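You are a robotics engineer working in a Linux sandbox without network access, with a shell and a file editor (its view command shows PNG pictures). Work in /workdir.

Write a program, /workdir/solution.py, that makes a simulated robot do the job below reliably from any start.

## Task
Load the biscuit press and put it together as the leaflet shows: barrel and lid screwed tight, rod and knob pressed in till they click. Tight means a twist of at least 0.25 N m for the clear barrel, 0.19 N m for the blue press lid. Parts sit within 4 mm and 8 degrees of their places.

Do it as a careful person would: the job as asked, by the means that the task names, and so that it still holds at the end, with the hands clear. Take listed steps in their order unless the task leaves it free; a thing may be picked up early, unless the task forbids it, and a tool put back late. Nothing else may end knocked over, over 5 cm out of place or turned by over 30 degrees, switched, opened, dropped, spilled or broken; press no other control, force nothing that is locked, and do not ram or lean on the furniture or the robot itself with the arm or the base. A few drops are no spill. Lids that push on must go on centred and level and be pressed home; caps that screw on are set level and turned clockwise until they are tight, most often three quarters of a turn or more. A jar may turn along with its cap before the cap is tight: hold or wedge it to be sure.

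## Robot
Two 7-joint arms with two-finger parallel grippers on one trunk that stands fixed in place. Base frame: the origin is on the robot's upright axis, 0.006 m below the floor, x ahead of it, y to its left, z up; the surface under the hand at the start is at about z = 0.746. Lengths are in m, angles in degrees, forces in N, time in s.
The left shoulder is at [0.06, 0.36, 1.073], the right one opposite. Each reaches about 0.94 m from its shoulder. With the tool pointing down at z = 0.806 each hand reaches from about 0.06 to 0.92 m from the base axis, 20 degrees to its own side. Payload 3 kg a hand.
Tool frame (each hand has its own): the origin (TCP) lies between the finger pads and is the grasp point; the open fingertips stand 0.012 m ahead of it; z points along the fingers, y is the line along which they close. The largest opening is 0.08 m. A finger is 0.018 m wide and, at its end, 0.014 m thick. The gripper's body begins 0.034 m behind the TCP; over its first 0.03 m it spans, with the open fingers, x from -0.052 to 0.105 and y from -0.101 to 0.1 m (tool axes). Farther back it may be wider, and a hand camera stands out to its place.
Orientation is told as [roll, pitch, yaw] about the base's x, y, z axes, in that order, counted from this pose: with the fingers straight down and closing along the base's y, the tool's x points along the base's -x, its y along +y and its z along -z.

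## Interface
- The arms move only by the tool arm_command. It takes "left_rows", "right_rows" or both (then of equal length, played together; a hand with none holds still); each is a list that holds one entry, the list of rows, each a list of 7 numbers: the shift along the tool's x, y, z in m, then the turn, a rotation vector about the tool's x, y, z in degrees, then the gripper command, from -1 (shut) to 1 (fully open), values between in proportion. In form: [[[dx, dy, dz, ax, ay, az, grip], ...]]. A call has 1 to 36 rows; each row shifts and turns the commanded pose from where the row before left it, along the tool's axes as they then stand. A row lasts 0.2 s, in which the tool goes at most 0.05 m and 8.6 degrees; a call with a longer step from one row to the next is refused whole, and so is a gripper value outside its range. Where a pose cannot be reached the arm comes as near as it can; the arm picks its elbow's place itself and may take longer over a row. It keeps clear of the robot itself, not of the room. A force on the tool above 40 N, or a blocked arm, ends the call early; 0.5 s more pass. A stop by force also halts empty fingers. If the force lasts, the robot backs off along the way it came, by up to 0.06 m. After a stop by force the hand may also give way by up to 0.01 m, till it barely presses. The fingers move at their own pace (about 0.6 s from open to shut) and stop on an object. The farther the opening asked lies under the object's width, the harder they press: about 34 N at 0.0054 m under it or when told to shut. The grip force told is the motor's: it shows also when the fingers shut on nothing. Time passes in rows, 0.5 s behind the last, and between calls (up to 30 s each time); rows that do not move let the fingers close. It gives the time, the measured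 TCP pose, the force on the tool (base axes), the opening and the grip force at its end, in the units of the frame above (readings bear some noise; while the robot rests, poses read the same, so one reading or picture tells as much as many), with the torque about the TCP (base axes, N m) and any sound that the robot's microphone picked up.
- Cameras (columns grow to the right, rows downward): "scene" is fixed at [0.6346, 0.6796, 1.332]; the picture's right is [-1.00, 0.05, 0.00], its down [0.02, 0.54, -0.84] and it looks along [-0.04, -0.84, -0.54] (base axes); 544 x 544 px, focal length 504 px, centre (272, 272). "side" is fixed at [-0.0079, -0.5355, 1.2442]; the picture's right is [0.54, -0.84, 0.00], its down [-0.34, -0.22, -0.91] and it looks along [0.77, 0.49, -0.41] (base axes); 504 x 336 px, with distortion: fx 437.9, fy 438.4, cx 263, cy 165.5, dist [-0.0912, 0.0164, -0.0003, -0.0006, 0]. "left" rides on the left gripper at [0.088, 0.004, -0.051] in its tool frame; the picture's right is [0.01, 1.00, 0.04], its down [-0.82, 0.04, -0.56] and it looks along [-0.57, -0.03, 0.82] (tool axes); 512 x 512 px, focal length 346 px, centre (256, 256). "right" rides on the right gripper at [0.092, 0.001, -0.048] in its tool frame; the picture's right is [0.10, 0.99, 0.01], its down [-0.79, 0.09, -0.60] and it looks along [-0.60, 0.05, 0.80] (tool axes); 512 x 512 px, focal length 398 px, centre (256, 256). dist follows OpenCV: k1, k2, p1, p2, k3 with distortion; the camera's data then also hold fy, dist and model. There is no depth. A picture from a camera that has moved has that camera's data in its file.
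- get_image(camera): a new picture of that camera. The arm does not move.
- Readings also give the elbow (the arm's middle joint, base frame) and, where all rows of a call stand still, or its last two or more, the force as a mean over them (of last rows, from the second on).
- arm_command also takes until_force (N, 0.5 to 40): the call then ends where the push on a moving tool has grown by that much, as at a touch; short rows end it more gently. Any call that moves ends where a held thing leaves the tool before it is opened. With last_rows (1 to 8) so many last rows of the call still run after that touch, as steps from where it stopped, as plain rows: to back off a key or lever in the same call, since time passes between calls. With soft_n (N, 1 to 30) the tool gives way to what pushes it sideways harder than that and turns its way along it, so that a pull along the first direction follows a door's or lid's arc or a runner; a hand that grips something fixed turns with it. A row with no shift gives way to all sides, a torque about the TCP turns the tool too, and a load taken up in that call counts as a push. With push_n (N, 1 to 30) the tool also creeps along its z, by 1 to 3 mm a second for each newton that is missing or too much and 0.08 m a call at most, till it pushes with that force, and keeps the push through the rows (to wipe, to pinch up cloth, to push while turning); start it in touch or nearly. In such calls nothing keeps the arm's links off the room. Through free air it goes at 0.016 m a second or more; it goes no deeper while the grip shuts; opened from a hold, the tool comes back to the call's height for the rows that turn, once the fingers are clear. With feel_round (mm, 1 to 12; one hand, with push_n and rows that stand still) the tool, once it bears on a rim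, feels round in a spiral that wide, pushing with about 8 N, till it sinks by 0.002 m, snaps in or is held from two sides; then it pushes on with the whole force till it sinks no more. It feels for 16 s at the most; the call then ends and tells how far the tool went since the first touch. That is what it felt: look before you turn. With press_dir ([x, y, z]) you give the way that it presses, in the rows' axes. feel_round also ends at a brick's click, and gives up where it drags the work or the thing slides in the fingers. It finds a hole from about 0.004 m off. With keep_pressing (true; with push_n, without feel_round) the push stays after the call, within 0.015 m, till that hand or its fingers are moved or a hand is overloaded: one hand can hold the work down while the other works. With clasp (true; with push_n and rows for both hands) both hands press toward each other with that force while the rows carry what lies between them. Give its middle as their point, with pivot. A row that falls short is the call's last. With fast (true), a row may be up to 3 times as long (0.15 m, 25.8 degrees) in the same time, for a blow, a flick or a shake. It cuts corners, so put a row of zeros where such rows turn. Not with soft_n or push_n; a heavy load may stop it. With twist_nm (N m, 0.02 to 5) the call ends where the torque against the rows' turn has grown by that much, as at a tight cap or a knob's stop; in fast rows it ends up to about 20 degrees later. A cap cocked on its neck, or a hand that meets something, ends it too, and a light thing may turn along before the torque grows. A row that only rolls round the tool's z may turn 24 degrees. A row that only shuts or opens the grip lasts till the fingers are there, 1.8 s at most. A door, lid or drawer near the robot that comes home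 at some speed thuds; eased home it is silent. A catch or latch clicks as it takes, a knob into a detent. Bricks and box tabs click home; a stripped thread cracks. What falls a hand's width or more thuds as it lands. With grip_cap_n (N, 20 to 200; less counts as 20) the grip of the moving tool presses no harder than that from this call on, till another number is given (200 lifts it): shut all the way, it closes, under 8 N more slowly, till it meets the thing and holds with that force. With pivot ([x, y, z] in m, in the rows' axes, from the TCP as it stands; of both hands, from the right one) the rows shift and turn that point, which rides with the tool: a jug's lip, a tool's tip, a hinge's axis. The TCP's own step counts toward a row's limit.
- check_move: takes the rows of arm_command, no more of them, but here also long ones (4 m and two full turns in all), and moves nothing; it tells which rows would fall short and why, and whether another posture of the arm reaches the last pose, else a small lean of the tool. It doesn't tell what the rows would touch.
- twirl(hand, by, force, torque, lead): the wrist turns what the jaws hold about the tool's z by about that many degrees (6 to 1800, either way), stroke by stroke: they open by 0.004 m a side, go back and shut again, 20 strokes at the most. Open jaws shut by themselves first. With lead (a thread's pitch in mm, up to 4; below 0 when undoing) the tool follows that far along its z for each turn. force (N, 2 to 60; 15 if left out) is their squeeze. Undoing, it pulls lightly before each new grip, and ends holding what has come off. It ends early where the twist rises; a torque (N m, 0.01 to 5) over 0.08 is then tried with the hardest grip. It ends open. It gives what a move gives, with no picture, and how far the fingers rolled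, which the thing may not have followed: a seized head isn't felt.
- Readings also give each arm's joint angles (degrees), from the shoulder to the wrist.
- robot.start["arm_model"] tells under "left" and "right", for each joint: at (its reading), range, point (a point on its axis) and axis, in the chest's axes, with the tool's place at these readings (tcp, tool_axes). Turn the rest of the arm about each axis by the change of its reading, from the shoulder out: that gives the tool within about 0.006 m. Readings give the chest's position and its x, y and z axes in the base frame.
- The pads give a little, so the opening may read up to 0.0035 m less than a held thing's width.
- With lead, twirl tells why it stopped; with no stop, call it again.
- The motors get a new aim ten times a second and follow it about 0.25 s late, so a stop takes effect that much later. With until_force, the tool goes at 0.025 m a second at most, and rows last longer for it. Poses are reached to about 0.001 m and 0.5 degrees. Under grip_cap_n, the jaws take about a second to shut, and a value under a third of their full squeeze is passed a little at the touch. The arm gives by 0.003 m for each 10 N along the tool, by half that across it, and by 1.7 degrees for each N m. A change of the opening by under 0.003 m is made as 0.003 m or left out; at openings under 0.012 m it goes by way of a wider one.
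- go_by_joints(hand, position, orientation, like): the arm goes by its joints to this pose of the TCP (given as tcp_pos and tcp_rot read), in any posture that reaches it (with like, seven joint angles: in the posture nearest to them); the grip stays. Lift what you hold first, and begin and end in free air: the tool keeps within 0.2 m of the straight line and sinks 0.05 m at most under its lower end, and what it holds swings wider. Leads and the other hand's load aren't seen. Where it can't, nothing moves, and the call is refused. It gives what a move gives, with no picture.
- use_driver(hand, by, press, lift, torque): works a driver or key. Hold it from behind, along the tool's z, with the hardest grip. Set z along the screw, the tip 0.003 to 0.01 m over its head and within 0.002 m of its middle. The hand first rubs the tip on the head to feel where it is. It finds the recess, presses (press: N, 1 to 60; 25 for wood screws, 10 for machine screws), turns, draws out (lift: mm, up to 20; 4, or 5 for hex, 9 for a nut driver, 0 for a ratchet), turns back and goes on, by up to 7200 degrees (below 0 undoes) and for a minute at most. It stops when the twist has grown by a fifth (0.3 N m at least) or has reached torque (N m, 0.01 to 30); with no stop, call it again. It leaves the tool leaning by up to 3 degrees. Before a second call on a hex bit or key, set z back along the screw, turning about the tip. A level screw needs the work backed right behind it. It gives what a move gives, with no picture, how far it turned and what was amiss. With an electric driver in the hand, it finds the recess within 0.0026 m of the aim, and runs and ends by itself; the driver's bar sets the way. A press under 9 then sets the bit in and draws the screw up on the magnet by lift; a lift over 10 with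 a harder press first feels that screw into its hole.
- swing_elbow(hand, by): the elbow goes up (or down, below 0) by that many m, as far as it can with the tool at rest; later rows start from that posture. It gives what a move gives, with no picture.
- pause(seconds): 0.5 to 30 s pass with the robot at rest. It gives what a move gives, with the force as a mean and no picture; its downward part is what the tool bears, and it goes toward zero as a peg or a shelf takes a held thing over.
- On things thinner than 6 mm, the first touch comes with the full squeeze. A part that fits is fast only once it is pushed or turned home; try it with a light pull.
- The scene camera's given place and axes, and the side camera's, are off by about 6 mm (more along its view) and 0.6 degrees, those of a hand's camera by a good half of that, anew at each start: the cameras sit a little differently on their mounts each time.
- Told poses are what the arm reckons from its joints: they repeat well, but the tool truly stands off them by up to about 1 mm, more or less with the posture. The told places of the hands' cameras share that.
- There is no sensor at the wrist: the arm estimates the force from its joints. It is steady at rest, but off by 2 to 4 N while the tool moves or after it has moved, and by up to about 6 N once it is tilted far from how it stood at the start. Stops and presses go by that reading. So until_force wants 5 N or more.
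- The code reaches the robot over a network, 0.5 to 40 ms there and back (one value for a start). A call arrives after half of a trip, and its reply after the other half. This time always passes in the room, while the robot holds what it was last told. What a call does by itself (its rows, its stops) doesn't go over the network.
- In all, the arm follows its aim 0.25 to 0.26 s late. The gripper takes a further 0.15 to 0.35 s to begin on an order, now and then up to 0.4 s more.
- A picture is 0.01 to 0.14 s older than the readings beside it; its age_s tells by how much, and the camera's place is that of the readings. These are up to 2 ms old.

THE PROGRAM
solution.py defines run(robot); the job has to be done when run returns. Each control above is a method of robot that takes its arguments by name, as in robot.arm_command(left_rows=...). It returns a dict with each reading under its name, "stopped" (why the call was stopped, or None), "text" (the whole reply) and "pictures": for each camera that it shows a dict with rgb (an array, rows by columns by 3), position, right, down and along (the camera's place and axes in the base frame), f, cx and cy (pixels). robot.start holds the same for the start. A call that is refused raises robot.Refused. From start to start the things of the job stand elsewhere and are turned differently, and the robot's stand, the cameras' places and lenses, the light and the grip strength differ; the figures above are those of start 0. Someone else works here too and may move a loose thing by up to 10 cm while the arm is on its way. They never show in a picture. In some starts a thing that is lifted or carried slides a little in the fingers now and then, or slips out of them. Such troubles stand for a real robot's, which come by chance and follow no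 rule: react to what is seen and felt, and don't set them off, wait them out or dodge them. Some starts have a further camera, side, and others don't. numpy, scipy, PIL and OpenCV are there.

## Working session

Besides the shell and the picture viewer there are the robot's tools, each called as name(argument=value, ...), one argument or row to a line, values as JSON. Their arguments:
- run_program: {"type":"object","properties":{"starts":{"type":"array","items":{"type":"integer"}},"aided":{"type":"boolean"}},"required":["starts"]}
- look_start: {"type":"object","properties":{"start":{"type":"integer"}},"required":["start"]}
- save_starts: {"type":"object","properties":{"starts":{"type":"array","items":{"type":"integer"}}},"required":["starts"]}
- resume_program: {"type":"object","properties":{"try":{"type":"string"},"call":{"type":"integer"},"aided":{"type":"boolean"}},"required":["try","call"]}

Start 0 reads:
t: 0.0
left_tcp_pos: [0.4945, 0.2342, 1.0942]
left_tcp_rot: [0.0, 0.0, -0.1]
left_force: [0.0, 0.0, 0.0]
left_torque: [0.0, 0.0, 0.0]
left_gripper_width: 0.08
left_finger_force: 0.0
left_joint angles: [6.2, -17.6, 9.3, 133.9, 3.1, 63.5, 13.5]
left_elbow: [0.04, 0.3491, 1.3989]
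right_tcp_pos: [0.5845, -0.2216, 1.0565]
right_tcp_rot: [0.0, 0.0, 0.0]
right_force: [0.0, 0.0, 0.0]
right_torque: [0.0, 0.0, 0.0]
right_gripper_width: 0.08
right_finger_force: 0.1
right_joint angles: [10.5, -0.1, 4.3, 120.9, 0.0, 59.2, 14.8]
right_elbow: [0.14, -0.3391, 1.3891]
chest position: [0.0001, -0.0001, 1.0731]
chest axes: [[1.0, 0.0002, 0.0], [-0.0002, 1.0, 0.0], [0.0, 0.0, 1.0]]
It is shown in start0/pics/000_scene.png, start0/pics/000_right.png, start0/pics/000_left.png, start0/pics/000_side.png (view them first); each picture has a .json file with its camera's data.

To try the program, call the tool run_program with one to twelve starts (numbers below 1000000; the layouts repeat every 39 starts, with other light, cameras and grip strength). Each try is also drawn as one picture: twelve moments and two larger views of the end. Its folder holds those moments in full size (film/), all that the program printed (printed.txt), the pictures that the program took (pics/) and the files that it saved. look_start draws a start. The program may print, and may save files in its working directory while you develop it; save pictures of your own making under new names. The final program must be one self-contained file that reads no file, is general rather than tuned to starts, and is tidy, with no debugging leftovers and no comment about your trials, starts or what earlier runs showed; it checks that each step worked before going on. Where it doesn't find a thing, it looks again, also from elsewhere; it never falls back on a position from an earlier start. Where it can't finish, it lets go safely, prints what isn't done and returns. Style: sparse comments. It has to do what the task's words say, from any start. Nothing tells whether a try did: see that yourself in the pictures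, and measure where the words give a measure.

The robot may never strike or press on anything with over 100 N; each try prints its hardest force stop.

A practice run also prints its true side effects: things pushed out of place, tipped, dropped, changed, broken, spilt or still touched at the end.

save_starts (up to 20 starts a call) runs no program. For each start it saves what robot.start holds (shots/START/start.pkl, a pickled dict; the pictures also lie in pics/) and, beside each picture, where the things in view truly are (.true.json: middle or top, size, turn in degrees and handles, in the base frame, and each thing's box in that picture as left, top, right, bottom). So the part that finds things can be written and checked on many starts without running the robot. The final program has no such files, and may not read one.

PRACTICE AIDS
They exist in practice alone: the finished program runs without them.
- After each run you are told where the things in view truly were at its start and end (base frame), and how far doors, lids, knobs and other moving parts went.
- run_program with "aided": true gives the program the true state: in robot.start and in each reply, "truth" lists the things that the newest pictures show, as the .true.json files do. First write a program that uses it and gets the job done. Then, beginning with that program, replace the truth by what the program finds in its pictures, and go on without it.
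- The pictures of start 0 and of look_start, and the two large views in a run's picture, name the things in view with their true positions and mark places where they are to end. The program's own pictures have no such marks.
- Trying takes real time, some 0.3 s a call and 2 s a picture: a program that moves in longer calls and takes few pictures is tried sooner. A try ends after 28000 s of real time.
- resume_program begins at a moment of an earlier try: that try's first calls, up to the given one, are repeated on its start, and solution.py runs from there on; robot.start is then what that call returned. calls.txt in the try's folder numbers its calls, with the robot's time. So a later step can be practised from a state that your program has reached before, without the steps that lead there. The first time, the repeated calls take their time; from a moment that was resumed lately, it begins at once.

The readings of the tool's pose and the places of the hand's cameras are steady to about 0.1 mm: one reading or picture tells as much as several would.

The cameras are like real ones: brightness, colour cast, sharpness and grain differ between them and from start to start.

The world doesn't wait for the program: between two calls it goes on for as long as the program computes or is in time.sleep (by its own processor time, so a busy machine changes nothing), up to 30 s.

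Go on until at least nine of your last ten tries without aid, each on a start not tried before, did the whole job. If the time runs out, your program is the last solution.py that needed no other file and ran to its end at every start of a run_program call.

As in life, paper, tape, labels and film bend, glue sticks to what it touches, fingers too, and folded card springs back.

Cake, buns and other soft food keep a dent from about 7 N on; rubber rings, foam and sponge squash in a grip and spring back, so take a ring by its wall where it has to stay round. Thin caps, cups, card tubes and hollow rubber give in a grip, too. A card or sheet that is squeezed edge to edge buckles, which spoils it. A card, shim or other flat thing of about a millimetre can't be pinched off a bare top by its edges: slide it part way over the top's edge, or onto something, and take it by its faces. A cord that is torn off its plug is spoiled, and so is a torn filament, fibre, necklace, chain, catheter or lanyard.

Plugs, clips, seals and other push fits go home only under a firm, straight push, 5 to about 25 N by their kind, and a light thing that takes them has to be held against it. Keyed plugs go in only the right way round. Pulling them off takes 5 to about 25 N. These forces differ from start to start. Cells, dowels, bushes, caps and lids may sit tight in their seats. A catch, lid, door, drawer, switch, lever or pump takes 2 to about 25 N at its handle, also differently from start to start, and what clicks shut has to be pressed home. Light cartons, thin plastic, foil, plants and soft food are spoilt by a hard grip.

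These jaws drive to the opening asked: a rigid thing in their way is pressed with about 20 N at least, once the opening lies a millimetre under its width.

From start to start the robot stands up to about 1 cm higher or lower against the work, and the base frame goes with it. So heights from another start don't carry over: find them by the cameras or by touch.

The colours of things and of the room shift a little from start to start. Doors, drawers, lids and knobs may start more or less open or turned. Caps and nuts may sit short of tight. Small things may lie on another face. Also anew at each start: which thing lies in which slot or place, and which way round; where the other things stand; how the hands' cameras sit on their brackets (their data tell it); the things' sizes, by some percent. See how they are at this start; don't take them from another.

```bash
cd /workdir && ls -laR . | head -50 && cat start0/pics/*.json; nproc; free -g; python3 -c "import cv2, numpy, scipy; print(cv2.__version__, numpy.__version__, scipy.__version__)"; pip list 2>/dev/null
```

```text
.:
total 16
drwxr-xr-x  4 agent agent 4096 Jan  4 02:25 .
drwxr-xr-x 22 root  root  4096 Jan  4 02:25 ..
drwxr-xr-x  2 agent agent 4096 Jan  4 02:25 pics
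drwxr-xr-x  3 agent agent 4096 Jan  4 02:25 start0

./pics:
total 8
drwxr-xr-x 2 agent agent 4096 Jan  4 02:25 .
drwxr-xr-x 4 agent agent 4096 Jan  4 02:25 ..

./start0:
total 12
drwxr-xr-x 3 agent agent 4096 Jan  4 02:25 .
drwxr-xr-x 4 agent agent 4096 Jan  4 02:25 ..
drwxr-xr-x 2 agent agent 4096 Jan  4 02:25 pics

./start0/pics:
total 1524
drwxr-xr-x 2 agent agent   4096 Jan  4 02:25 .
drwxr-xr-x 3 agent agent   4096 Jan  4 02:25 ..
-rw-r--r-- 1 agent agent    198 Jan  1  1970 000_left.json
-rw-r--r-- 1 agent agent 332861 Jan  1  1970 000_left.png
-rw-r--r-- 1 agent agent    199 Jan  1  1970 000_right.json
-rw-r--r-- 1 agent agent 410732 Jan  1  1970 000_right.png
-rw-r--r-- 1 agent agent    196 Jan  1  1970 000_scene.json
-rw-r--r-- 1 agent agent 488337 Jan  1  1970 000_scene.png
-rw-r--r-- 1 agent agent    280 Jan  1  1970 000_side.json
-rw-r--r-- 1 agent agent 291229 Jan  1  1970 000_side.png
{"position": [0.4076, 0.2384, 1.1444], "right": [-0.0123, 0.999, -0.0435], "down": [0.8248, 0.0348, 0.5644], "along": [0.5653, -0.029, -0.8244], "f": 346.0, "cx": 256.0, "cy": 256.0, "age_s": 0.034}{"position": [0.4919, -0.2207, 1.1037], "right": [-0.0995, 0.995, -0.0124], "down": [0.7927, 0.0868, 0.6034], "along": [0.6014, 0.0502, -0.7974], "f": 398.2, "cx": 256.0, "cy": 256.0, "age_s": 0.026}{"position": [0.6346, 0.6796, 1.332], "right": [-0.999, 0.0458, 0.0], "down": [0.0248, 0.5419, -0.8401], "along": [-0.0385, -0.8392, -0.5425], "f": 503.6, "cx": 272.0, "cy": 272.0, "age_s": 0.021}{"position": [-0.0079, -0.5355, 1.2442], "right": [0.5415, -0.8407, 0.0], "down": [-0.3414, -0.2199, -0.9138], "along": [0.7683, 0.4948, -0.4061], "f": 437.9, "cx": 263.0, "cy": 165.5, "fy": 438.4, "dist": [-0.0912, 0.0164, -0.0003, -0.0006, 0], "model": "radial", "age_s": 0.025}2
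               total        used        free      shared  buff/cache   available
Mem:               3           0           3           0           0           3
Swap:              0           0           0
4.12.0 2.3.5 1.16.1
```

View /workdir/start0/pics/000_scene.png

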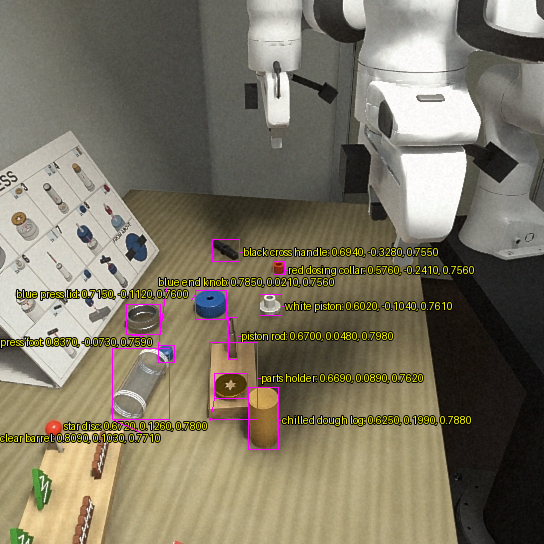

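View /workdir/start0/pics/000_right.png

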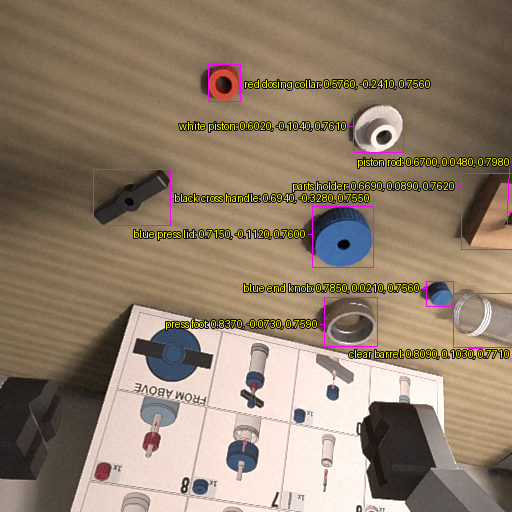

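View /workdir/start0/pics/000_left.png

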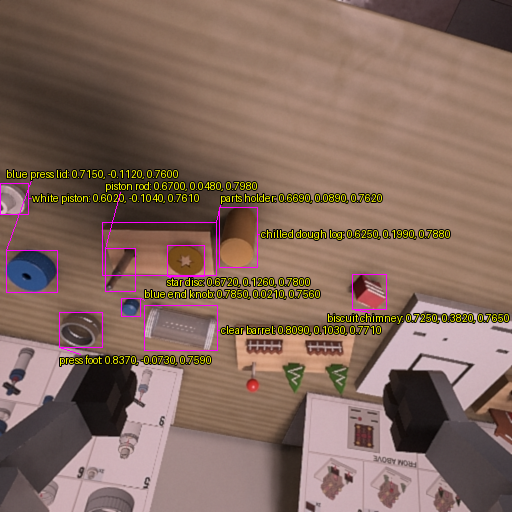

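View /workdir/start0/pics/000_side.png

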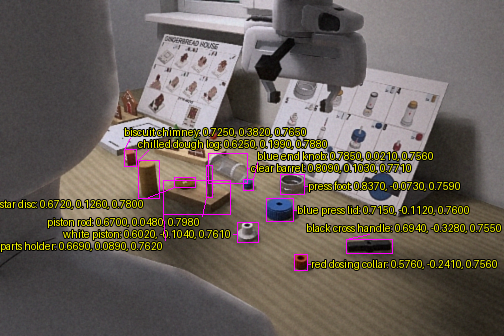

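save_starts(
  starts=[0,1,2,3,4,5,6,7,8,9,10,11,12,13,14,15,16,17,18,19],
)

```text
shots/0: start.pkl, pics/000_scene.true.json, pics/000_right.true.json, pics/000_left.true.json, pics/000_side.true.json
shots/1: start.pkl, pics/000_scene.true.json, pics/000_right.true.json, pics/000_left.true.json, pics/000_side.true.json
shots/2: start.pkl, pics/000_scene.true.json, pics/000_right.true.json, pics/000_left.true.json, pics/000_side.true.json
shots/3: start.pkl, pics/000_scene.true.json, pics/000_right.true.json, pics/000_left.true.json, pics/000_side.true.json
shots/4: start.pkl, pics/000_scene.true.json, pics/000_right.true.json, pics/000_left.true.json, pics/000_side.true.json
shots/5: start.pkl, pics/000_scene.true.json, pics/000_right.true.json, pics/000_left.true.json, pics/000_side.true.json
shots/6: start.pkl, pics/000_scene.true.json, pics/000_right.true.json, pics/000_left.true.json, pics/000_side.true.json
shots/7: start.pkl, pics/000_scene.true.json, pics/000_right.true.json, pics/000_left.true.json, pics/000_side.true.json
shots/8: start.pkl, pics/000_scene.true.json, pics/000_right.true.json, pics/000_left.true.json, pics/000_side.true.json
shots/9: start.pkl, pics/000_scene.true.json, pics/000_right.true.json, pics/000_left.true.json, pics/000_side.true.json
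shots/10: start.pkl, pics/000_scene.true.json, pics/000_right.true.json, pics/000_left.true.json, pics/000_side.true.json
shots/11: start.pkl, pics/000_scene.true.json, pics/000_right.true.json, pics/000_left.true.json, pics/000_side.true.json
shots/12: start.pkl, pics/000_scene.true.json, pics/000_right.true.json, pics/000_left.true.json, pics/000_side.true.json
shots/13: start.pkl, pics/000_scene.true.json, pics/000_right.true.json, pics/000_left.true.json, pics/000_side.true.json
shots/14: start.pkl, pics/000_scene.true.json, pics/000_right.true.json, pics/000_left.true.json, pics/000_side.true.json
shots/15: start.pkl, pics/000_scene.true.json, pics/000_right.true.json, pics/000_left.true.json, pics/000_side.true.json
shots/16: start.pkl, pics/000_scene.true.json, pics/000_right.true.json, pics/000_left.true.json, pics/000_side.true.json
shots/17: start.pkl, pics/000_scene.true.json, pics/000_right.true.json, pics/000_left.true.json, pics/000_side.true.json
shots/18: start.pkl, pics/000_scene.true.json, pics/000_right.true.json, pics/000_left.true.json, pics/000_side.true.json
shots/19: start.pkl, pics/000_scene.true.json, pics/000_right.true.json, pics/000_left.true.json, pics/000_side.true.json
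```

save_starts(
  starts=[20,21,22,23,24,25,26,27,28,29,30,31,32,33,34,35,36,37,38],
)

```text
shots/20: start.pkl, pics/000_scene.true.json, pics/000_right.true.json, pics/000_left.true.json, pics/000_side.true.json
shots/21: start.pkl, pics/000_scene.true.json, pics/000_right.true.json, pics/000_left.true.json, pics/000_side.true.json
shots/22: start.pkl, pics/000_scene.true.json, pics/000_right.true.json, pics/000_left.true.json, pics/000_side.true.json
shots/23: start.pkl, pics/000_scene.true.json, pics/000_right.true.json, pics/000_left.true.json, pics/000_side.true.json
shots/24: start.pkl, pics/000_scene.true.json, pics/000_right.true.json, pics/000_left.true.json, pics/000_side.true.json
shots/25: start.pkl, pics/000_scene.true.json, pics/000_right.true.json, pics/000_left.true.json, pics/000_side.true.json
shots/26: start.pkl, pics/000_scene.true.json, pics/000_right.true.json, pics/000_left.true.json, pics/000_side.true.json
shots/27: start.pkl, pics/000_scene.true.json, pics/000_right.true.json, pics/000_left.true.json, pics/000_side.true.json
shots/28: start.pkl, pics/000_scene.true.json, pics/000_right.true.json, pics/000_left.true.json, pics/000_side.true.json
shots/29: start.pkl, pics/000_scene.true.json, pics/000_right.true.json, pics/000_left.true.json, pics/000_side.true.json
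shots/30: start.pkl, pics/000_scene.true.json, pics/000_right.true.json, pics/000_left.true.json, pics/000_side.true.json
shots/31: start.pkl, pics/000_scene.true.json, pics/000_right.true.json, pics/000_left.true.json, pics/000_side.true.json
shots/32: start.pkl, pics/000_scene.true.json, pics/000_right.true.json, pics/000_left.true.json, pics/000_side.true.json
shots/33: start.pkl, pics/000_scene.true.json, pics/000_right.true.json, pics/000_left.true.json, pics/000_side.true.json
shots/34: start.pkl, pics/000_scene.true.json, pics/000_right.true.json, pics/000_left.true.json, pics/000_side.true.json
shots/35: start.pkl, pics/000_scene.true.json, pics/000_right.true.json, pics/000_left.true.json, pics/000_side.true.json
shots/36: start.pkl, pics/000_scene.true.json, pics/000_right.true.json, pics/000_left.true.json, pics/000_side.true.json
shots/37: start.pkl, pics/000_scene.true.json, pics/000_right.true.json, pics/000_left.true.json, pics/000_side.true.json
shots/38: start.pkl, pics/000_scene.true.json, pics/000_right.true.json, pics/000_left.true.json, pics/000_side.true.json
```

```bash
cd /workdir && ls -R shots/0; cat shots/0/pics/000_scene.true.json; echo; python3 -c "
import pickle
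s=pickle.load(open('shots/0/start.pkl','rb'))
for k,v in s.items():
    if k=='pictures':
        for c,p in v.items(): print(c,{a:(b if a!='rgb' else b.shape) for a,b in p.items()})
    else: print(k,v)
"
```

```text
shots/0:
pics
start.pkl

shots/0/pics:
000_left.json
000_left.png
000_left.true.json
000_right.json
000_right.png
000_right.true.json
000_scene.json
000_scene.png
000_scene.true.json
000_side.json
000_side.png
000_side.true.json
{"time_s": 0.0, "things": [{"name": "press foot", "centre": [0.837, -0.073, 0.759], "size": [0.059, 0.059, 0.026], "yaw": 126.0, "tilt": 0, "foot_top_z": [0.746, 0.772], "box": [126, 304, 160, 334]}, {"name": "star disc", "centre": [0.672, 0.126, 0.78], "size": [0.049, 0.049, 0.003], "yaw": -92.0, "tilt": 0, "foot_top_z": [0.778, 0.781], "box": [214, 373, 247, 398]}, {"name": "chilled dough log", "centre": [0.625, 0.199, 0.788], "size": [0.04, 0.04, 0.082], "yaw": 14.0, "tilt": 0, "foot_top_z": [0.746, 0.829], "box": [248, 387, 278, 449]}, {"name": "white piston", "centre": [0.602, -0.104, 0.761], "size": [0.041, 0.041, 0.029], "yaw": -39.0, "tilt": 0, "foot_top_z": [0.746, 0.775], "box": [259, 294, 281, 315]}, {"name": "red dosing collar", "centre": [0.576, -0.241, 0.756], "size": [0.025, 0.025, 0.018], "yaw": 161.0, "tilt": 0, "foot_top_z": [0.746, 0.765], "box": [273, 261, 284, 274]}, {"name": "black cross handle", "centre": [0.694, -0.328, 0.755], "size": [0.086, 0.023, 0.016], "yaw": 127.0, "tilt": 0, "foot_top_z": [0.746, 0.763], "box": [212, 239, 239, 261]}, {"name": "clear barrel", "centre": [0.809, 0.103, 0.771], "size": [0.049, 0.049, 0.103], "yaw": -104.0, "tilt": 90, "foot_top_z": [0.746, 0.796], "box": [112, 348, 169, 419]}, {"name": "piston rod", "centre": [0.67, 0.048, 0.798], "size": [0.012, 0.012, 0.094], "yaw": 32.0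, "tilt": 0, "foot_top_z": [0.751, 0.845], "box": [228, 317, 237, 359]}, {"name": "blue press lid", "centre": [0.715, -0.112, 0.76], "size": [0.059, 0.059, 0.027], "yaw": -169.0, "tilt": 0, "foot_top_z": [0.746, 0.773], "box": [195, 290, 226, 319]}, {"name": "blue end knob", "centre": [0.785, 0.021, 0.756], "size": [0.025, 0.025, 0.019], "yaw": -138.0, "tilt": 0, "foot_top_z": [0.746, 0.766], "box": [158, 345, 174, 362]}, {"name": "parts holder", "centre": [0.669, 0.089, 0.762], "size": [0.144, 0.072, 0.032], "yaw": -89.0, "tilt": 0, "foot_top_z": [0.746, 0.778], "box": [209, 342, 257, 419]}, {"name": "biscuit chimney", "centre": [0.725, 0.382, 0.765], "size": [0.034, 0.023, 0.036], "yaw": -118.0, "tilt": 0, "foot_top_z": [0.746, 0.783]}]}
stopped None
text t: 0.0
left_tcp_pos: [0.4945, 0.2342, 1.0942]
left_tcp_rot: [0.0, 0.0, -0.1]
left_force: [0.0, 0.0, 0.0]
left_torque: [0.0, 0.0, 0.0]
left_gripper_width: 0.08
left_finger_force: 0.0
left_joint angles: [6.2, -17.6, 9.3, 133.9, 3.1, 63.5, 13.5]
left_elbow: [0.04, 0.3491, 1.3989]
right_tcp_pos: [0.5845, -0.2216, 1.0565]
right_tcp_rot: [0.0, 0.0, 0.0]
right_force: [0.0, 0.0, 0.0]
right_torque: [0.0, 0.0, 0.0]
right_gripper_width: 0.08
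right_finger_force: 0.1
right_joint angles: [10.5, -0.1, 4.3, 120.9, 0.0, 59.2, 14.8]
right_elbow: [0.14, -0.3391, 1.3891]
chest position: [0.0001, -0.0001, 1.0731]
chest axes: [[1.0, 0.0002, 0.0], [-0.0002, 1.0, 0.0], [0.0, 0.0, 1.0]]
t 0.0
left_tcp_pos [0.4945, 0.2342, 1.0942]
left_tcp_rot [0.0, 0.0, -0.1]
left_force [0.0, 0.0, 0.0]
left_torque [0.0, 0.0, 0.0]
left_gripper_width 0.08
left_finger_force 0.0
left_joint angles [6.2, -17.6, 9.3, 133.9, 3.1, 63.5, 13.5]
left_elbow [0.04, 0.3491, 1.3989]
right_tcp_pos [0.5845, -0.2216, 1.0565]
right_tcp_rot [0.0, 0.0, 0.0]
right_force [0.0, 0.0, 0.0]
right_torque [0.0, 0.0, 0.0]
right_gripper_width 0.08
right_finger_force 0.1
right_joint angles [10.5, -0.1, 4.3, 120.9, 0.0, 59.2, 14.8]
right_elbow [0.14, -0.3391, 1.3891]
chest position [0.0001, -0.0001, 1.0731]
chest axes [[1.0, 0.0002, 0.0], [-0.0002, 1.0, 0.0], [0.0, 0.0, 1.0]]
scene {'position': array([0.6346, 0.6796, 1.332 ]), 'right': array([-0.999 ,  0.0458,  0.    ]), 'down': array([ 0.0248,  0.5419, -0.8401]), 'along': array([-0.0385, -0.8392, -0.5425]), 'f': 503.6, 'cx': 272.0, 'cy': 272.0, 'age_s': 0.021, 'rgb': (544, 544, 3)}
right {'position': array([ 0.4919, -0.2207,  1.1037]), 'right': array([-0.0995,  0.995 , -0.0124]), 'down': array([0.7927, 0.0868, 0.6034]), 'along': array([ 0.6014,  0.0502, -0.7974]), 'f': 398.2, 'cx': 256.0, 'cy': 256.0, 'age_s': 0.026, 'rgb': (512, 512, 3)}
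left {'position': array([0.4076, 0.2384, 1.1444]), 'right': array([-0.0123,  0.999 , -0.0435]), 'down': array([0.8248, 0.0348, 0.5644]), 'along': array([ 0.5653, -0.029 , -0.8244]), 'f': 346.0, 'cx': 256.0, 'cy': 256.0, 'age_s': 0.034, 'rgb': (512, 512, 3)}
side {'position': array([-0.0079, -0.5355,  1.2442]), 'right': array([ 0.5415, -0.8407,  0.    ]), 'down': array([-0.3414, -0.2199, -0.9138]), 'along': array([ 0.7683,  0.4948, -0.4061]), 'f': 437.9, 'cx': 263.0, 'cy': 165.5, 'fy': 438.4, 'dist': array([-0.0912,  0.0164, -0.0003, -0.0006,  0.    ]), 'model': 'radial', 'age_s': 0.025, 'rgb': (336, 504, 3)}
arm_model {'left': {'at': [6.2, -17.64, 9.26, 133.93, 3.12, 63.55, 13.54], 'range': [[-164.0, 164.0], [-99.0, 99.0], [-164.0, 164.0], [6.0, 174.0], [-164.0, 164.0], [-33.0, 179.0], [-209.0, 119.0]], 'point': [[0.06, 0.36, 0.0], [0.06, 0.36, 0.0], [-0.0352, 0.3703, 0.3012], [0.0405, 0.3488, 0.3258], [0.4092, 0.2547, 0.2283], [0.4092, 0.2547, 0.2283], [0.4947, 0.2339, 0.1213]], 'axis': [[0.0, 0.0, -1.0], [0.108, 0.9941, 0.0], [0.3012, -0.0327, -0.953], [0.2591, 0.9646, 0.0488], [-0.8699, 0.2111, 0.4459], [0.2359, 0.9718, 0.0], [0.0004, -0.0001, 1.0]], 'slides': [False, False, False, False, False, False, False], 'tcp': [0.4946, 0.2339, 0.0213], 'tool_axes': [[-1.0, 0.0017, 0.0004], [0.0017, 1.0, 0.0001], [-0.0004, 0.0001, -1.0]]}, 'right': {'at': [10.46, -0.06, 4.28, 120.87, -0.01, 59.15, 14.76], 'range': [[-164.0, 164.0], [-99.0, 99.0], [-164.0, 164.0], [6.0, 174.0], [-164.0, 164.0], [-33.0, 179.0], [-209.0, 119.0]], 'point': [[0.06, -0.36, 0.0], [0.06, -0.36, 0.0], [0.0597, -0.3601, 0.316], [0.1395, -0.3391, 0.3161], [0.4993, -0.2444, 0.1902], [0.4993, -0.2444, 0.1902], [0.5844, -0.222, 0.0833]], 'axis': [[0.0, 0.0, 1.0], [-0.1815, 0.9834, 0.0], [-0.001, -0.0002, 1.0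], [-0.2544, 0.9671, -0.0001], [0.8306, 0.2185, -0.5123], [-0.2545, 0.9671, -0.0002], [0.0006, 0.0, -1.0]], 'slides': [False, False, False, False, False, False, False], 'tcp': [0.5845, -0.222, -0.0167], 'tool_axes': [[-1.0, 0.0003, -0.0006], [0.0003, 1.0, 0.0], [0.0006, 0.0, -1.0]]}}
```

```bash
cd /workdir && mkdir -p tools && cat > tools/tab.py <<'E'
import json,glob,pickle,numpy as np
def truth(s):
    d={}
    for f in glob.glob(f'shots/{s}/pics/*.true.json'):
        for t in json.load(open(f))['things']: d.setdefault(t['name'],t)
    return d
if __name__=='__main__':
    al={}
    for s in range(39):
        d=truth(s)
        for n,t in d.items(): al.setdefault(n,[]).append((s,t))
    for n,l in al.items():
        print('==',n,len(l))
        for s,t in l: print(s,t['centre'],t['size'],t['yaw'],t['tilt'],t['foot_top_z'],{k:v for k,v in t.items() if k not in('name','centre','size','yaw','tilt','foot_top_z','box')} or '')
E
python3 tools/tab.py > /tmp/tab.txt; grep == /tmp/tab.txt; grep -A39 -E '== (press foot|clear barrel|parts holder)' /tmp/tab.txt
```

```text
== press foot 39
== star disc 39
== chilled dough log 39
== white piston 39
== red dosing collar 39
== black cross handle 39
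== clear barrel 39
== piston rod 39
== blue press lid 39
== blue end knob 39
== parts holder 36
== biscuit chimney 31
== red lollipop 31
== biscuit fence 35
== biscuit tree 25
== biscuit rack 21
== press leaflet 2
== press foot 39
0 [0.837, -0.073, 0.759] [0.059, 0.059, 0.026] 126.0 0 [0.746, 0.772] 
1 [0.855, -0.236, 0.76] [0.061, 0.061, 0.026] -73.0 0 [0.747, 0.773] 
2 [0.746, -0.151, 0.75] [0.055, 0.055, 0.024] -111.0 0 [0.739, 0.762] 
3 [0.621, -0.217, 0.745] [0.059, 0.059, 0.026] 121.0 0 [0.732, 0.757] 
4 [0.624, -0.004, 0.744] [0.06, 0.06, 0.026] -52.0 0 [0.731, 0.757] 
5 [0.695, 0.199, 0.752] [0.054, 0.054, 0.023] -175.0 0 [0.741, 0.764] 
6 [0.796, 0.026, 0.762] [0.058, 0.058, 0.025] -107.0 0 [0.75, 0.775] 
7 [0.523, -0.253, 0.744] [0.06, 0.06, 0.026] 25.0 0 [0.731, 0.757] 
8 [0.299, 0.186, 0.754] [0.062, 0.062, 0.027] 166.0 0 [0.741, 0.768] 
9 [0.694, 0.066, 0.75] [0.061, 0.061, 0.026] 82.0 0 [0.737, 0.763] 
10 [0.575, -0.247, 0.743] [0.057, 0.057, 0.025] 93.0 0 [0.73, 0.755] 
11 [0.562, 0.003, 0.747] [0.056, 0.056, 0.024] -67.0 0 [0.735, 0.759] 
12 [0.576, -0.524, 0.742] [0.055, 0.055, 0.024] 120.0 0 [0.73, 0.754] 
13 [0.581, 0.057, 0.744] [0.059, 0.059, 0.025] -118.0 0 [0.731, 0.757] 
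14 [0.704, -0.217, 0.745] [0.058, 0.058, 0.025] -61.0 0 [0.733, 0.758] 
15 [0.611, -0.283, 0.754] [0.061, 0.061, 0.026] 94.0 0 [0.741, 0.767] 
16 [0.724, 0.113, 0.751] [0.059, 0.059, 0.025] -169.0 0 [0.738, 0.764] 
17 [0.873, -0.077, 0.747] [0.061, 0.061, 0.026] 97.0 0 [0.734, 0.76] 
18 [0.73, 0.106, 0.754] [0.061, 0.061, 0.026] -175.0 0 [0.741, 0.767] 
19 [0.527, -0.035, 0.754] [0.06, 0.06, 0.026] 162.0 0 [0.741, 0.767] 
20 [0.803, -0.152, 0.76] [0.06, 0.06, 0.026] 177.0 0 [0.747, 0.772] 
21 [0.816, -0.078, 0.746] [0.056, 0.056, 0.024] 21.0 0 [0.734, 0.758] 
22 [0.838, -0.244, 0.76] [0.057, 0.057, 0.024] 78.0 0 [0.748, 0.773] 
23 [0.732, 0.354, 0.751] [0.054, 0.054, 0.023] 85.0 0 [0.739, 0.763] 
24 [0.762, -0.024, 0.747] [0.062, 0.062, 0.027] 112.0 0 [0.734, 0.761] 
25 [0.583, 0.235, 0.754] [0.054, 0.054, 0.023] -145.0 0 [0.743, 0.766] 
26 [0.681, 0.048, 0.746] [0.054, 0.054, 0.023] 25.0 0 [0.734, 0.757] 
27 [0.716, 0.06, 0.757] [0.056, 0.056, 0.024] -88.0 0 [0.744, 0.769] 
28 [0.586, 0.015, 0.744] [0.054, 0.054, 0.023] 34.0 0 [0.733, 0.756] 
29 [0.667, 0.01, 0.743] [0.061, 0.061, 0.026] -1.0 0 [0.73, 0.757] 
30 [0.715, -0.258, 0.747] [0.054, 0.054, 0.023] -127.0 0 [0.735, 0.758] 
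31 [0.618, 0.143, 0.755] [0.059, 0.059, 0.025] 154.0 0 [0.742, 0.767] 
32 [0.712, -0.052, 0.746] [0.063, 0.063, 0.027] -100.0 0 [0.733, 0.76] 
33 [0.503, -0.223, 0.746] [0.062, 0.062, 0.027] -132.0 0 [0.732, 0.759] 
34 [0.611, -0.209, 0.749] [0.054, 0.054, 0.023] 106.0 0 [0.737, 0.761] 
35 [0.75, 0.184, 0.757] [0.058, 0.058, 0.025] -60.0 0 [0.744, 0.769] 
36 [0.71, 0.015, 0.75] [0.056, 0.056, 0.024] 62.0 0 [0.737, 0.762] 
37 [0.608, -0.391, 0.751] [0.058, 0.058, 0.025] -20.0 0 [0.738, 0.763] 
38 [0.681, 0.237, 0.751] [0.054, 0.054, 0.023] 81.0 0 [0.739, 0.762] 
--
== clear barrel 39
0 [0.809, 0.103, 0.771] [0.049, 0.049, 0.103] -104.0 90 [0.746, 0.796] 
1 [0.583, -0.084, 0.772] [0.051, 0.051, 0.106] 178.0 90 [0.747, 0.797] 
2 [0.657, 0.021, 0.761] [0.046, 0.046, 0.096] -112.0 90 [0.738, 0.784] 
3 [0.72, 0.244, 0.756] [0.049, 0.049, 0.102] 30.0 90 [0.732, 0.781] 
4 [0.769, 0.066, 0.756] [0.05, 0.05, 0.103] -115.0 90 [0.731, 0.781] 
5 [0.689, -0.111, 0.763] [0.045, 0.045, 0.094] 104.0 90 [0.741, 0.786] 
6 [0.745, 0.204, 0.774] [0.048, 0.048, 0.1] -113.0 90 [0.75, 0.798] 
7 [0.789, -0.04, 0.756] [0.05, 0.05, 0.103] 118.0 90 [0.731, 0.78] 
8 [0.466, -0.066, 0.767] [0.051, 0.051, 0.107] -105.0 90 [0.741, 0.792] 
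9 [0.683, -0.051, 0.762] [0.051, 0.051, 0.105] -141.0 90 [0.737, 0.788] 
10 [0.668, 0.177, 0.754] [0.048, 0.048, 0.099] -166.0 90 [0.73, 0.778] 
11 [0.487, 0.143, 0.758] [0.046, 0.046, 0.096] -74.0 90 [0.735, 0.781] 
12 [0.82, -0.326, 0.753] [0.045, 0.045, 0.094] -123.0 90 [0.73, 0.776] 
13 [0.742, 0.17, 0.756] [0.049, 0.049, 0.102] -90.0 90 [0.731, 0.78] 
14 [0.748, 0.031, 0.757] [0.048, 0.048, 0.1] 139.0 90 [0.733, 0.781] 
15 [0.83, -0.183, 0.766] [0.051, 0.051, 0.106] 11.0 90 [0.741, 0.792] 
16 [0.62, 0.064, 0.763] [0.049, 0.049, 0.101] 179.0 90 [0.738, 0.787] 
17 [0.777, 0.021, 0.759] [0.051, 0.051, 0.106] -173.0 90 [0.734, 0.785] 
18 [0.475, -0.056, 0.766] [0.05, 0.05, 0.105] 99.0 90 [0.74, 0.791] 
19 [0.783, 0.005, 0.766] [0.049, 0.049, 0.103] 25.0 90 [0.741, 0.791] 
20 [0.681, 0.168, 0.771] [0.05, 0.05, 0.103] 130.0 90 [0.747, 0.796] 
21 [0.693, -0.22, 0.757] [0.046, 0.046, 0.096] 16.0 90 [0.734, 0.78] 
22 [0.684, 0.08, 0.772] [0.047, 0.047, 0.098] -163.0 90 [0.748, 0.795] 
23 [0.554, 0.121, 0.762] [0.045, 0.045, 0.094] 10.0 90 [0.739, 0.784] 
24 [0.746, 0.086, 0.76] [0.051, 0.051, 0.106] 61.0 90 [0.734, 0.785] 
25 [0.778, 0.234, 0.765] [0.045, 0.045, 0.093] -137.0 90 [0.743, 0.787] 
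26 [0.813, 0.095, 0.757] [0.045, 0.045, 0.093] 22.0 90 [0.734, 0.779] 
27 [0.716, -0.057, 0.768] [0.046, 0.046, 0.096] 110.0 90 [0.744, 0.791] 
28 [0.716, 0.013, 0.755] [0.044, 0.044, 0.093] -100.0 90 [0.733, 0.777] 
29 [0.774, 0.311, 0.755] [0.05, 0.05, 0.105] -69.0 90 [0.73, 0.781] 
30 [0.798, -0.007, 0.757] [0.045, 0.045, 0.093] 167.0 90 [0.735, 0.78] 
31 [0.688, 0.178, 0.766] [0.049, 0.049, 0.101] -61.0 90 [0.742, 0.791] 
32 [0.864, 0.12, 0.759] [0.052, 0.052, 0.108] -123.0 90 [0.733, 0.785] 
33 [0.68, -0.22, 0.758] [0.051, 0.051, 0.107] 31.0 90 [0.732, 0.784] 
34 [0.806, -0.105, 0.76] [0.045, 0.045, 0.093] -169.0 90 [0.737, 0.782] 
35 [0.652, -0.09, 0.768] [0.048, 0.048, 0.099] -74.0 90 [0.744, 0.792] 
36 [0.757, 0.179, 0.761] [0.046, 0.046, 0.096] 148.0 90 [0.738, 0.784] 
37 [0.783, -0.013, 0.762] [0.048, 0.048, 0.101] 111.0 90 [0.738, 0.787] 
38 [0.798, 0.259, 0.761] [0.045, 0.045, 0.093] -113.0 90 [0.739, 0.784] 
--
== parts holder 36
0 [0.669, 0.089, 0.762] [0.144, 0.072, 0.032] -89.0 0 [0.746, 0.778] 
1 [0.668, 0.129, 0.763] [0.148, 0.074, 0.033] -130.0 0 [0.747, 0.779] 
2 [0.588, 0.132, 0.753] [0.134, 0.067, 0.03] -117.0 0 [0.738, 0.768] 
3 [0.571, 0.09, 0.748] [0.143, 0.071, 0.032] -99.0 0 [0.732, 0.764] 
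4 [0.647, 0.132, 0.747] [0.144, 0.072, 0.032] -93.0 0 [0.731, 0.763] 
5 [0.731, 0.082, 0.755] [0.131, 0.066, 0.029] -74.0 0 [0.741, 0.77] 
6 [0.622, 0.33, 0.765] [0.139, 0.07, 0.031] -98.0 0 [0.75, 0.781] 
7 [0.637, -0.022, 0.747] [0.145, 0.072, 0.032] -122.0 0 [0.731, 0.763] 
8 [0.521, 0.14, 0.757] [0.15, 0.075, 0.033] -86.0 0 [0.741, 0.774] 
9 [0.584, 0.119, 0.753] [0.148, 0.074, 0.033] -73.0 0 [0.737, 0.77] 
11 [0.522, 0.327, 0.75] [0.135, 0.067, 0.03] -79.0 0 [0.735, 0.765] 
13 [0.511, 0.179, 0.747] [0.143, 0.071, 0.032] -103.0 0 [0.731, 0.763] 
14 [0.596, 0.079, 0.748] [0.14, 0.07, 0.031] -87.0 0 [0.733, 0.764] 
15 [0.609, -0.079, 0.757] [0.148, 0.074, 0.033] -92.0 0 [0.741, 0.774] 
16 [0.711, 0.299, 0.754] [0.142, 0.071, 0.031] -92.0 0 [0.738, 0.77] 
17 [0.596, -0.005, 0.75] [0.148, 0.074, 0.033] -124.0 0 [0.734, 0.767] 
18 [0.599, 0.136, 0.757] [0.147, 0.073, 0.033] -102.0 0 [0.74, 0.773] 
19 [0.582, 0.287, 0.757] [0.144, 0.072, 0.032] -78.0 0 [0.741, 0.773] 
20 [0.515, 0.088, 0.763] [0.145, 0.072, 0.032] -102.0 0 [0.747, 0.779] 
21 [0.569, -0.062, 0.749] [0.135, 0.067, 0.03] -110.0 0 [0.734, 0.764] 
22 [0.655, 0.242, 0.763] [0.137, 0.068, 0.03] -58.0 0 [0.748, 0.778] 
23 [0.668, 0.294, 0.754] [0.131, 0.066, 0.029] -71.0 0 [0.739, 0.768] 
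24 [0.62, 0.239, 0.751] [0.149, 0.074, 0.033] -67.0 0 [0.734, 0.767] 
25 [0.55, 0.375, 0.757] [0.13, 0.065, 0.029] -79.0 0 [0.743, 0.771] 
26 [0.559, 0.043, 0.749] [0.131, 0.065, 0.029] -118.0 0 [0.734, 0.763] 
27 [0.645, 0.186, 0.759] [0.134, 0.067, 0.03] -100.0 0 [0.744, 0.774] 
28 [0.704, 0.169, 0.747] [0.13, 0.065, 0.029] -93.0 0 [0.733, 0.761] 
29 [0.659, 0.261, 0.747] [0.147, 0.073, 0.033] -63.0 0 [0.73, 0.763] 
31 [0.46, 0.204, 0.758] [0.142, 0.071, 0.031] -76.0 0 [0.742, 0.773] 
32 [0.646, 0.153, 0.75] [0.151, 0.076, 0.033] -122.0 0 [0.733, 0.766] 
33 [0.759, 0.029, 0.749] [0.15, 0.075, 0.033] -93.0 0 [0.732, 0.765] 
34 [0.655, -0.019, 0.752] [0.13, 0.065, 0.029] -124.0 0 [0.737, 0.766] 
35 [0.621, 0.237, 0.76] [0.139, 0.069, 0.031] -97.0 0 [0.744, 0.775] 
36 [0.567, 0.182, 0.752] [0.135, 0.067, 0.03] -107.0 0 [0.737, 0.767] 
37 [0.594, -0.082, 0.754] [0.141, 0.07, 0.031] -86.0 0 [0.738, 0.769] 
38 [0.63, 0.383, 0.754] [0.13, 0.065, 0.029] -91.0 0 [0.739, 0.768] 
== biscuit chimney 31
0 [0.725, 0.382, 0.765] [0.034, 0.023, 0.036] -118.0 0 [0.746, 0.783] 
1 [0.695, 0.373, 0.766] [0.034, 0.023, 0.038] -96.0 0 [0.747, 0.785] 
```

```bash
cd /workdir && cat > tools/mont.py <<'E'
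import sys,cv2,numpy as np
def mont(files,out,cols=3,size=None):
    ims=[cv2.imread(f) if isinstance(f,str) else f for f in files]
    if size is None: size=max(max(i.shape[:2]) for i in ims)
    o=[]
    for f,i in zip(files,ims):
        s=size/max(i.shape[:2]); i=cv2.resize(i,None,fx=s,fy=s,interpolation=cv2.INTER_AREA if s<1 else cv2.INTER_CUBIC)
        c=np.zeros((size,size,3),np.uint8); c[:i.shape[0],:i.shape[1]]=i[:size,:size]
        if isinstance(f,str): cv2.putText(c,f[-32:],(4,14),0,0.45,(0,255,255),1)
        o.append(c)
    while len(o)%cols:o.append(np.zeros_like(o[0]))
    cv2.imwrite(out,np.vstack([np.hstack(o[i:i+cols]) for i in range(0,len(o),cols)]))
if __name__=='__main__':
    mont(sys.argv[4:],sys.argv[1],int(sys.argv[2]),int(sys.argv[3]))
E
python3 tools/mont.py /tmp/m.png 4 440 shots/{1,2,3,4,5,6,7,8,9,10,11,12}/pics/000_scene.png
```

```text
(no output)
```

View /tmp/m.png

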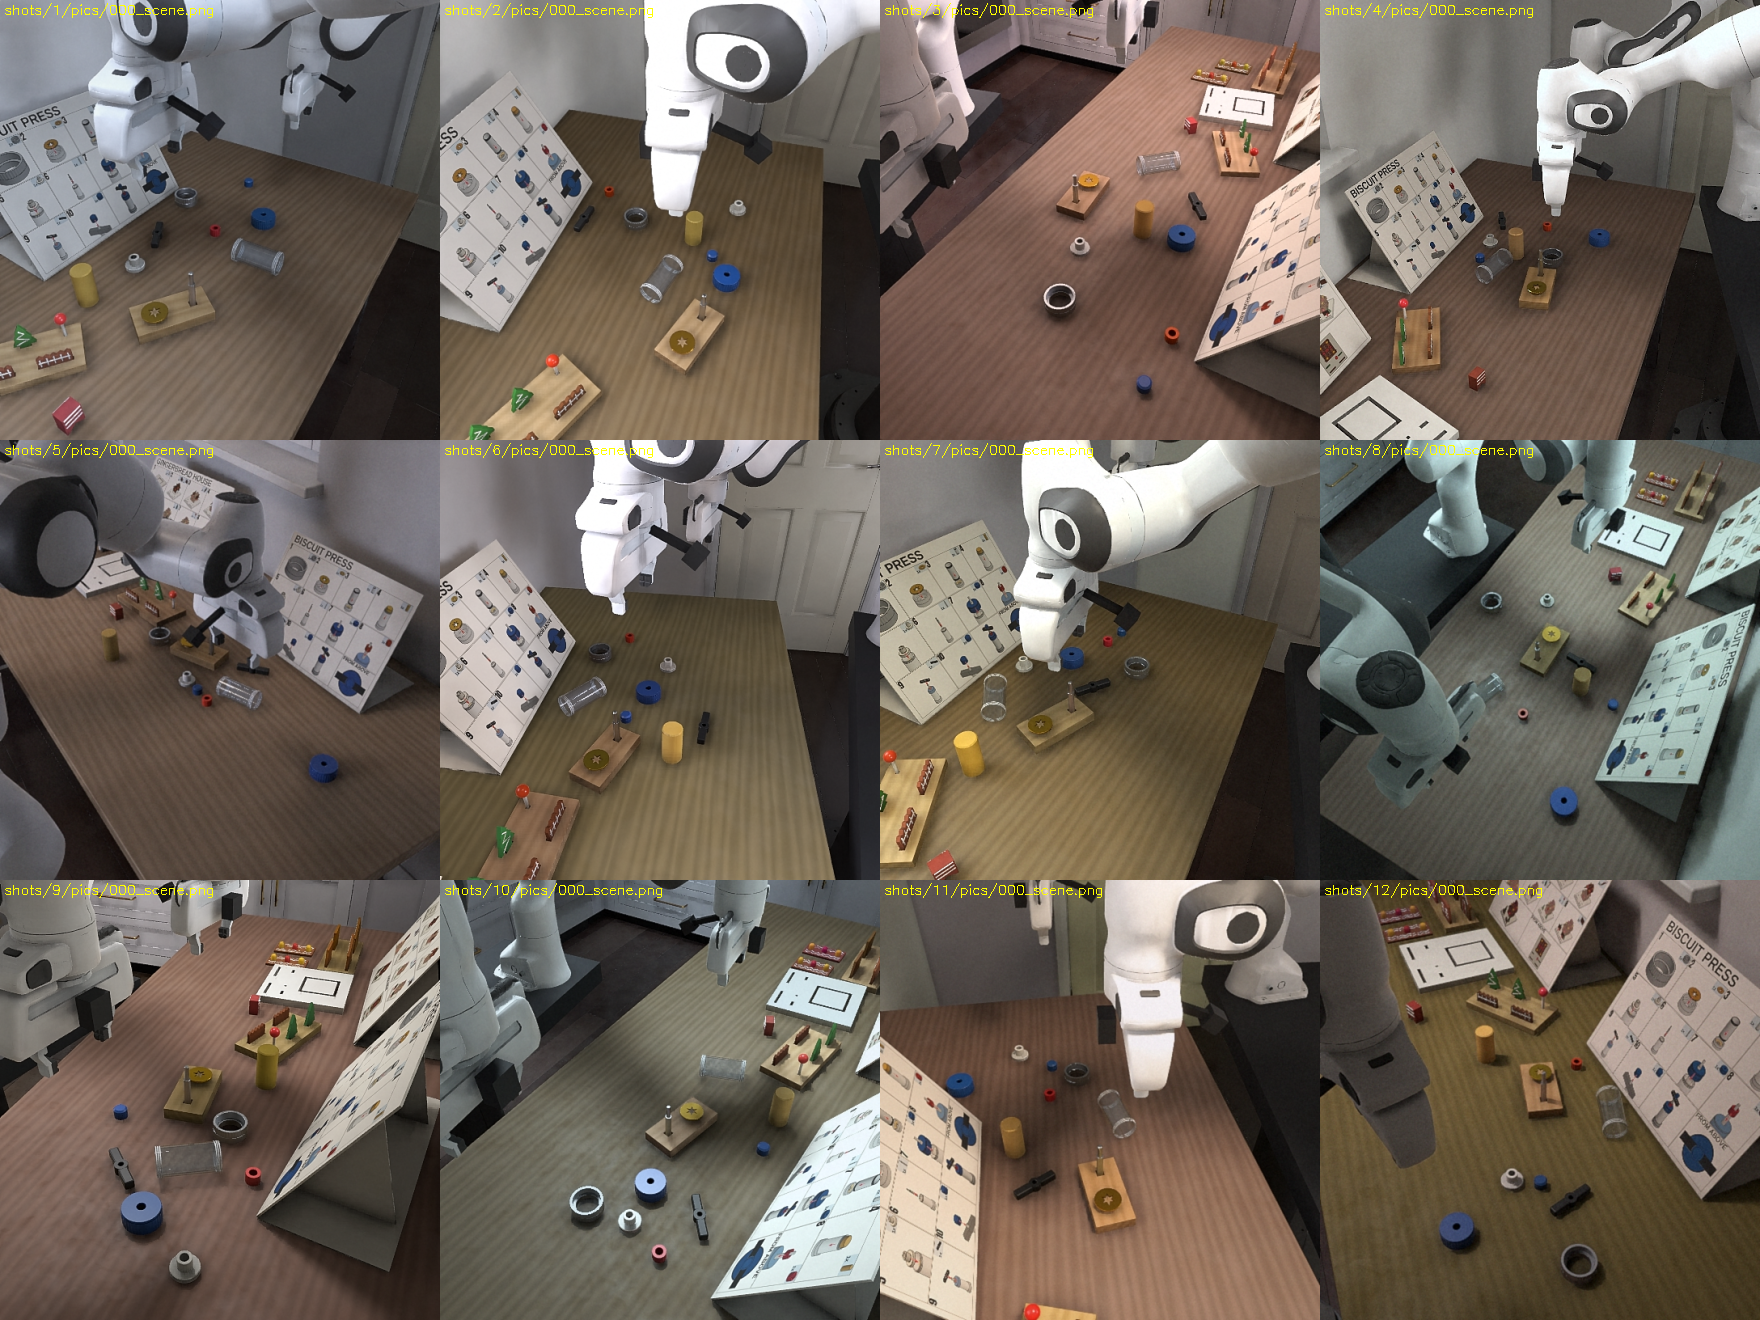

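```bash
cd /workdir && cat > /tmp/a.py <<'E'
import sys; sys.path.insert(0,'tools')
from tab import *
al={}
for s in range(39):
    d=truth(s)
    for n,t in d.items(): al.setdefault(n,[]).append((s,t,d['clear barrel']['size'][2]))
for n,l in al.items():
    c=np.array([t['centre'] for s,t,_ in l]); sz=np.array([t['size'] for s,t,_ in l]); k=np.array([b for s,t,b in l])
    print(n,len(l),'c',c.min(0),c.max(0),'sz',sz.min(0),sz.max(0),'rel',(sz/k[:,None]*100).mean(0).round(2),(sz/k[:,None]*100).std(0).round(2),'tilt',sorted(set(t['tilt'] for s,t,_ in l)))
print(al['press leaflet'])
for s in range(39):
    st=pickle.load(open(f'shots/{s}/start.pkl','rb'))
    print(s,st['left_tcp_pos'],st['left_tcp_rot'],st['right_tcp_pos'],st['right_tcp_rot'],st['chest position'],'side' in st, [ (st[c]['f'],st[c]['rgb'].shape[:2],'dist' in st[c]) for c in ('left','right','scene')])
E
python3 /tmp/a.py
```

```text
press foot 39 c [ 0.299 -0.524  0.742] [0.873 0.354 0.762] sz [0.054 0.054 0.023] [0.063 0.063 0.027] rel [58.02 58.02 24.93] [0.35 0.35 0.3 ] tilt [0]
star disc 39 c [ 0.449 -0.167  0.761] [0.773 0.413 0.782] sz [0.044 0.044 0.003] [0.052 0.052 0.003] rel [48.06 48.06  3.01] [0.34 0.34 0.15] tilt [0]
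chilled dough log 39 c [ 0.404 -0.263  0.768] [0.9   0.481 0.79 ] sz [0.036 0.036 0.074] [0.042 0.042 0.086] rel [38.93 38.93 79.99] [0.31 0.31 0.4 ] tilt [0]
white piston 39 c [ 0.396 -0.486  0.744] [0.82  0.287 0.764] sz [0.037 0.037 0.026] [0.044 0.044 0.03 ] rel [40.5  40.5  28.03] [0.31 0.31 0.25] tilt [0]
red dosing collar 39 c [ 0.446 -0.344  0.739] [0.861 0.326 0.759] sz [0.022 0.022 0.017] [0.026 0.026 0.019] rel [23.95 23.95 18.01] [0.31 0.31 0.27] tilt [0]
black cross handle 39 c [ 0.458 -0.526  0.738] [0.889 0.298 0.758] sz [0.078 0.02  0.015] [0.091 0.024 0.017] rel [84.07 22.01 15.98] [0.35 0.33 0.26] tilt [0]
clear barrel 39 c [ 0.466 -0.326  0.753] [0.864 0.311 0.774] sz [0.044 0.044 0.093] [0.052 0.052 0.108] rel [ 48.06  48.06 100.  ] [0.34 0.34 0.  ] tilt [90]
piston rod 39 c [ 0.471 -0.223  0.777] [0.756 0.345 0.8  ] sz [0.011 0.011 0.085] [0.013 0.013 0.099] rel [12.   12.   91.97] [0.29 0.29 0.41] tilt [0]
blue press lid 39 c [ 0.46  -0.452  0.743] [0.816 0.19  0.763] sz [0.054 0.054 0.024] [0.063 0.063 0.028] rel [58.02 58.02 25.93] [0.35 0.35 0.29] tilt [0]
blue end knob 39 c [ 0.407 -0.404  0.739] [0.846 0.239 0.759] sz [0.022 0.022 0.018] [0.026 0.026 0.021] rel [23.95 23.95 19.03] [0.31 0.31 0.28] tilt [0]
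parts holder 36 c [ 0.46  -0.082  0.747] [0.759 0.383 0.765] sz [0.13  0.065 0.029] [0.151 0.076 0.033] rel [140.05  69.89  31.08] [0.48 0.26 0.23] tilt [0]
biscuit chimney 31 c [0.448 0.252 0.748] [0.759 0.639 0.77 ] sz [0.03  0.02  0.035] [0.035 0.024 0.041] rel [31.9  21.82 37.62] [2.34 1.46 2.27] tilt [0]
red lollipop 31 c [0.583 0.074 0.768] [0.946 0.583 0.789] sz [0.02  0.02  0.063] [0.022 0.022 0.068] rel [21.29 21.29 65.71] [1.24 1.24 3.57] tilt [0]
biscuit fence 35 c [0.539 0.086 0.754] [0.896 0.586 0.774] sz [0.056 0.006 0.035] [0.06  0.007 0.038] rel [57.81  6.94 36.49] [3.12 0.4  2.03] tilt [0]
biscuit tree 25 c [0.609 0.141 0.769] [0.915 0.651 0.79 ] sz [0.039 0.006 0.065] [0.042 0.007 0.07 ] rel [40.52  6.93 67.63] [2.02 0.41 3.54] tilt [0]
biscuit rack 21 c [0.583 0.136 0.739] [0.842 0.621 0.759] sz [0.185 0.096 0.017] [0.2   0.104 0.018] rel [195.85 101.87  17.68] [9.45 4.98 0.92] tilt [0]
press leaflet 2 c [ 0.833 -0.099  0.865] [0.911 0.347 0.884] sz [0.411 0.189 0.26 ] [0.453 0.208 0.286] rel [429.78 197.49 271.61] [1.65 0.61 0.77] tilt [0]
[(11, {'name': 'press leaflet', 'centre': [0.833, 0.347, 0.865], 'size': [0.411, 0.189, 0.26], 'yaw': -85.0, 'tilt': 0, 'foot_top_z': [0.735, 0.995], 'box': [73, 124, 216, 263]}, 0.096), (18, {'name': 'press leaflet', 'centre': [0.911, -0.099, 0.884], 'size': [0.453, 0.208, 0.286], 'yaw': -97.0, 'tilt': 0, 'foot_top_z': [0.74, 1.027], 'box': [46, 107, 187, 231]}, 0.105)]Traceback (most recent call last):
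  File "/tmp/a.py", line 13, in <module>
    print(s,st['left_tcp_pos'],st['left_tcp_rot'],st['right_tcp_pos'],st['right_tcp_rot'],st['chest position'],'side' in st, [ (st[c]['f'],st[c]['rgb'].shape[:2],'dist' in st[c]) for c in ('left','right','scene')])
                                                                                                                                ~~^^^
KeyError: 'left'
```

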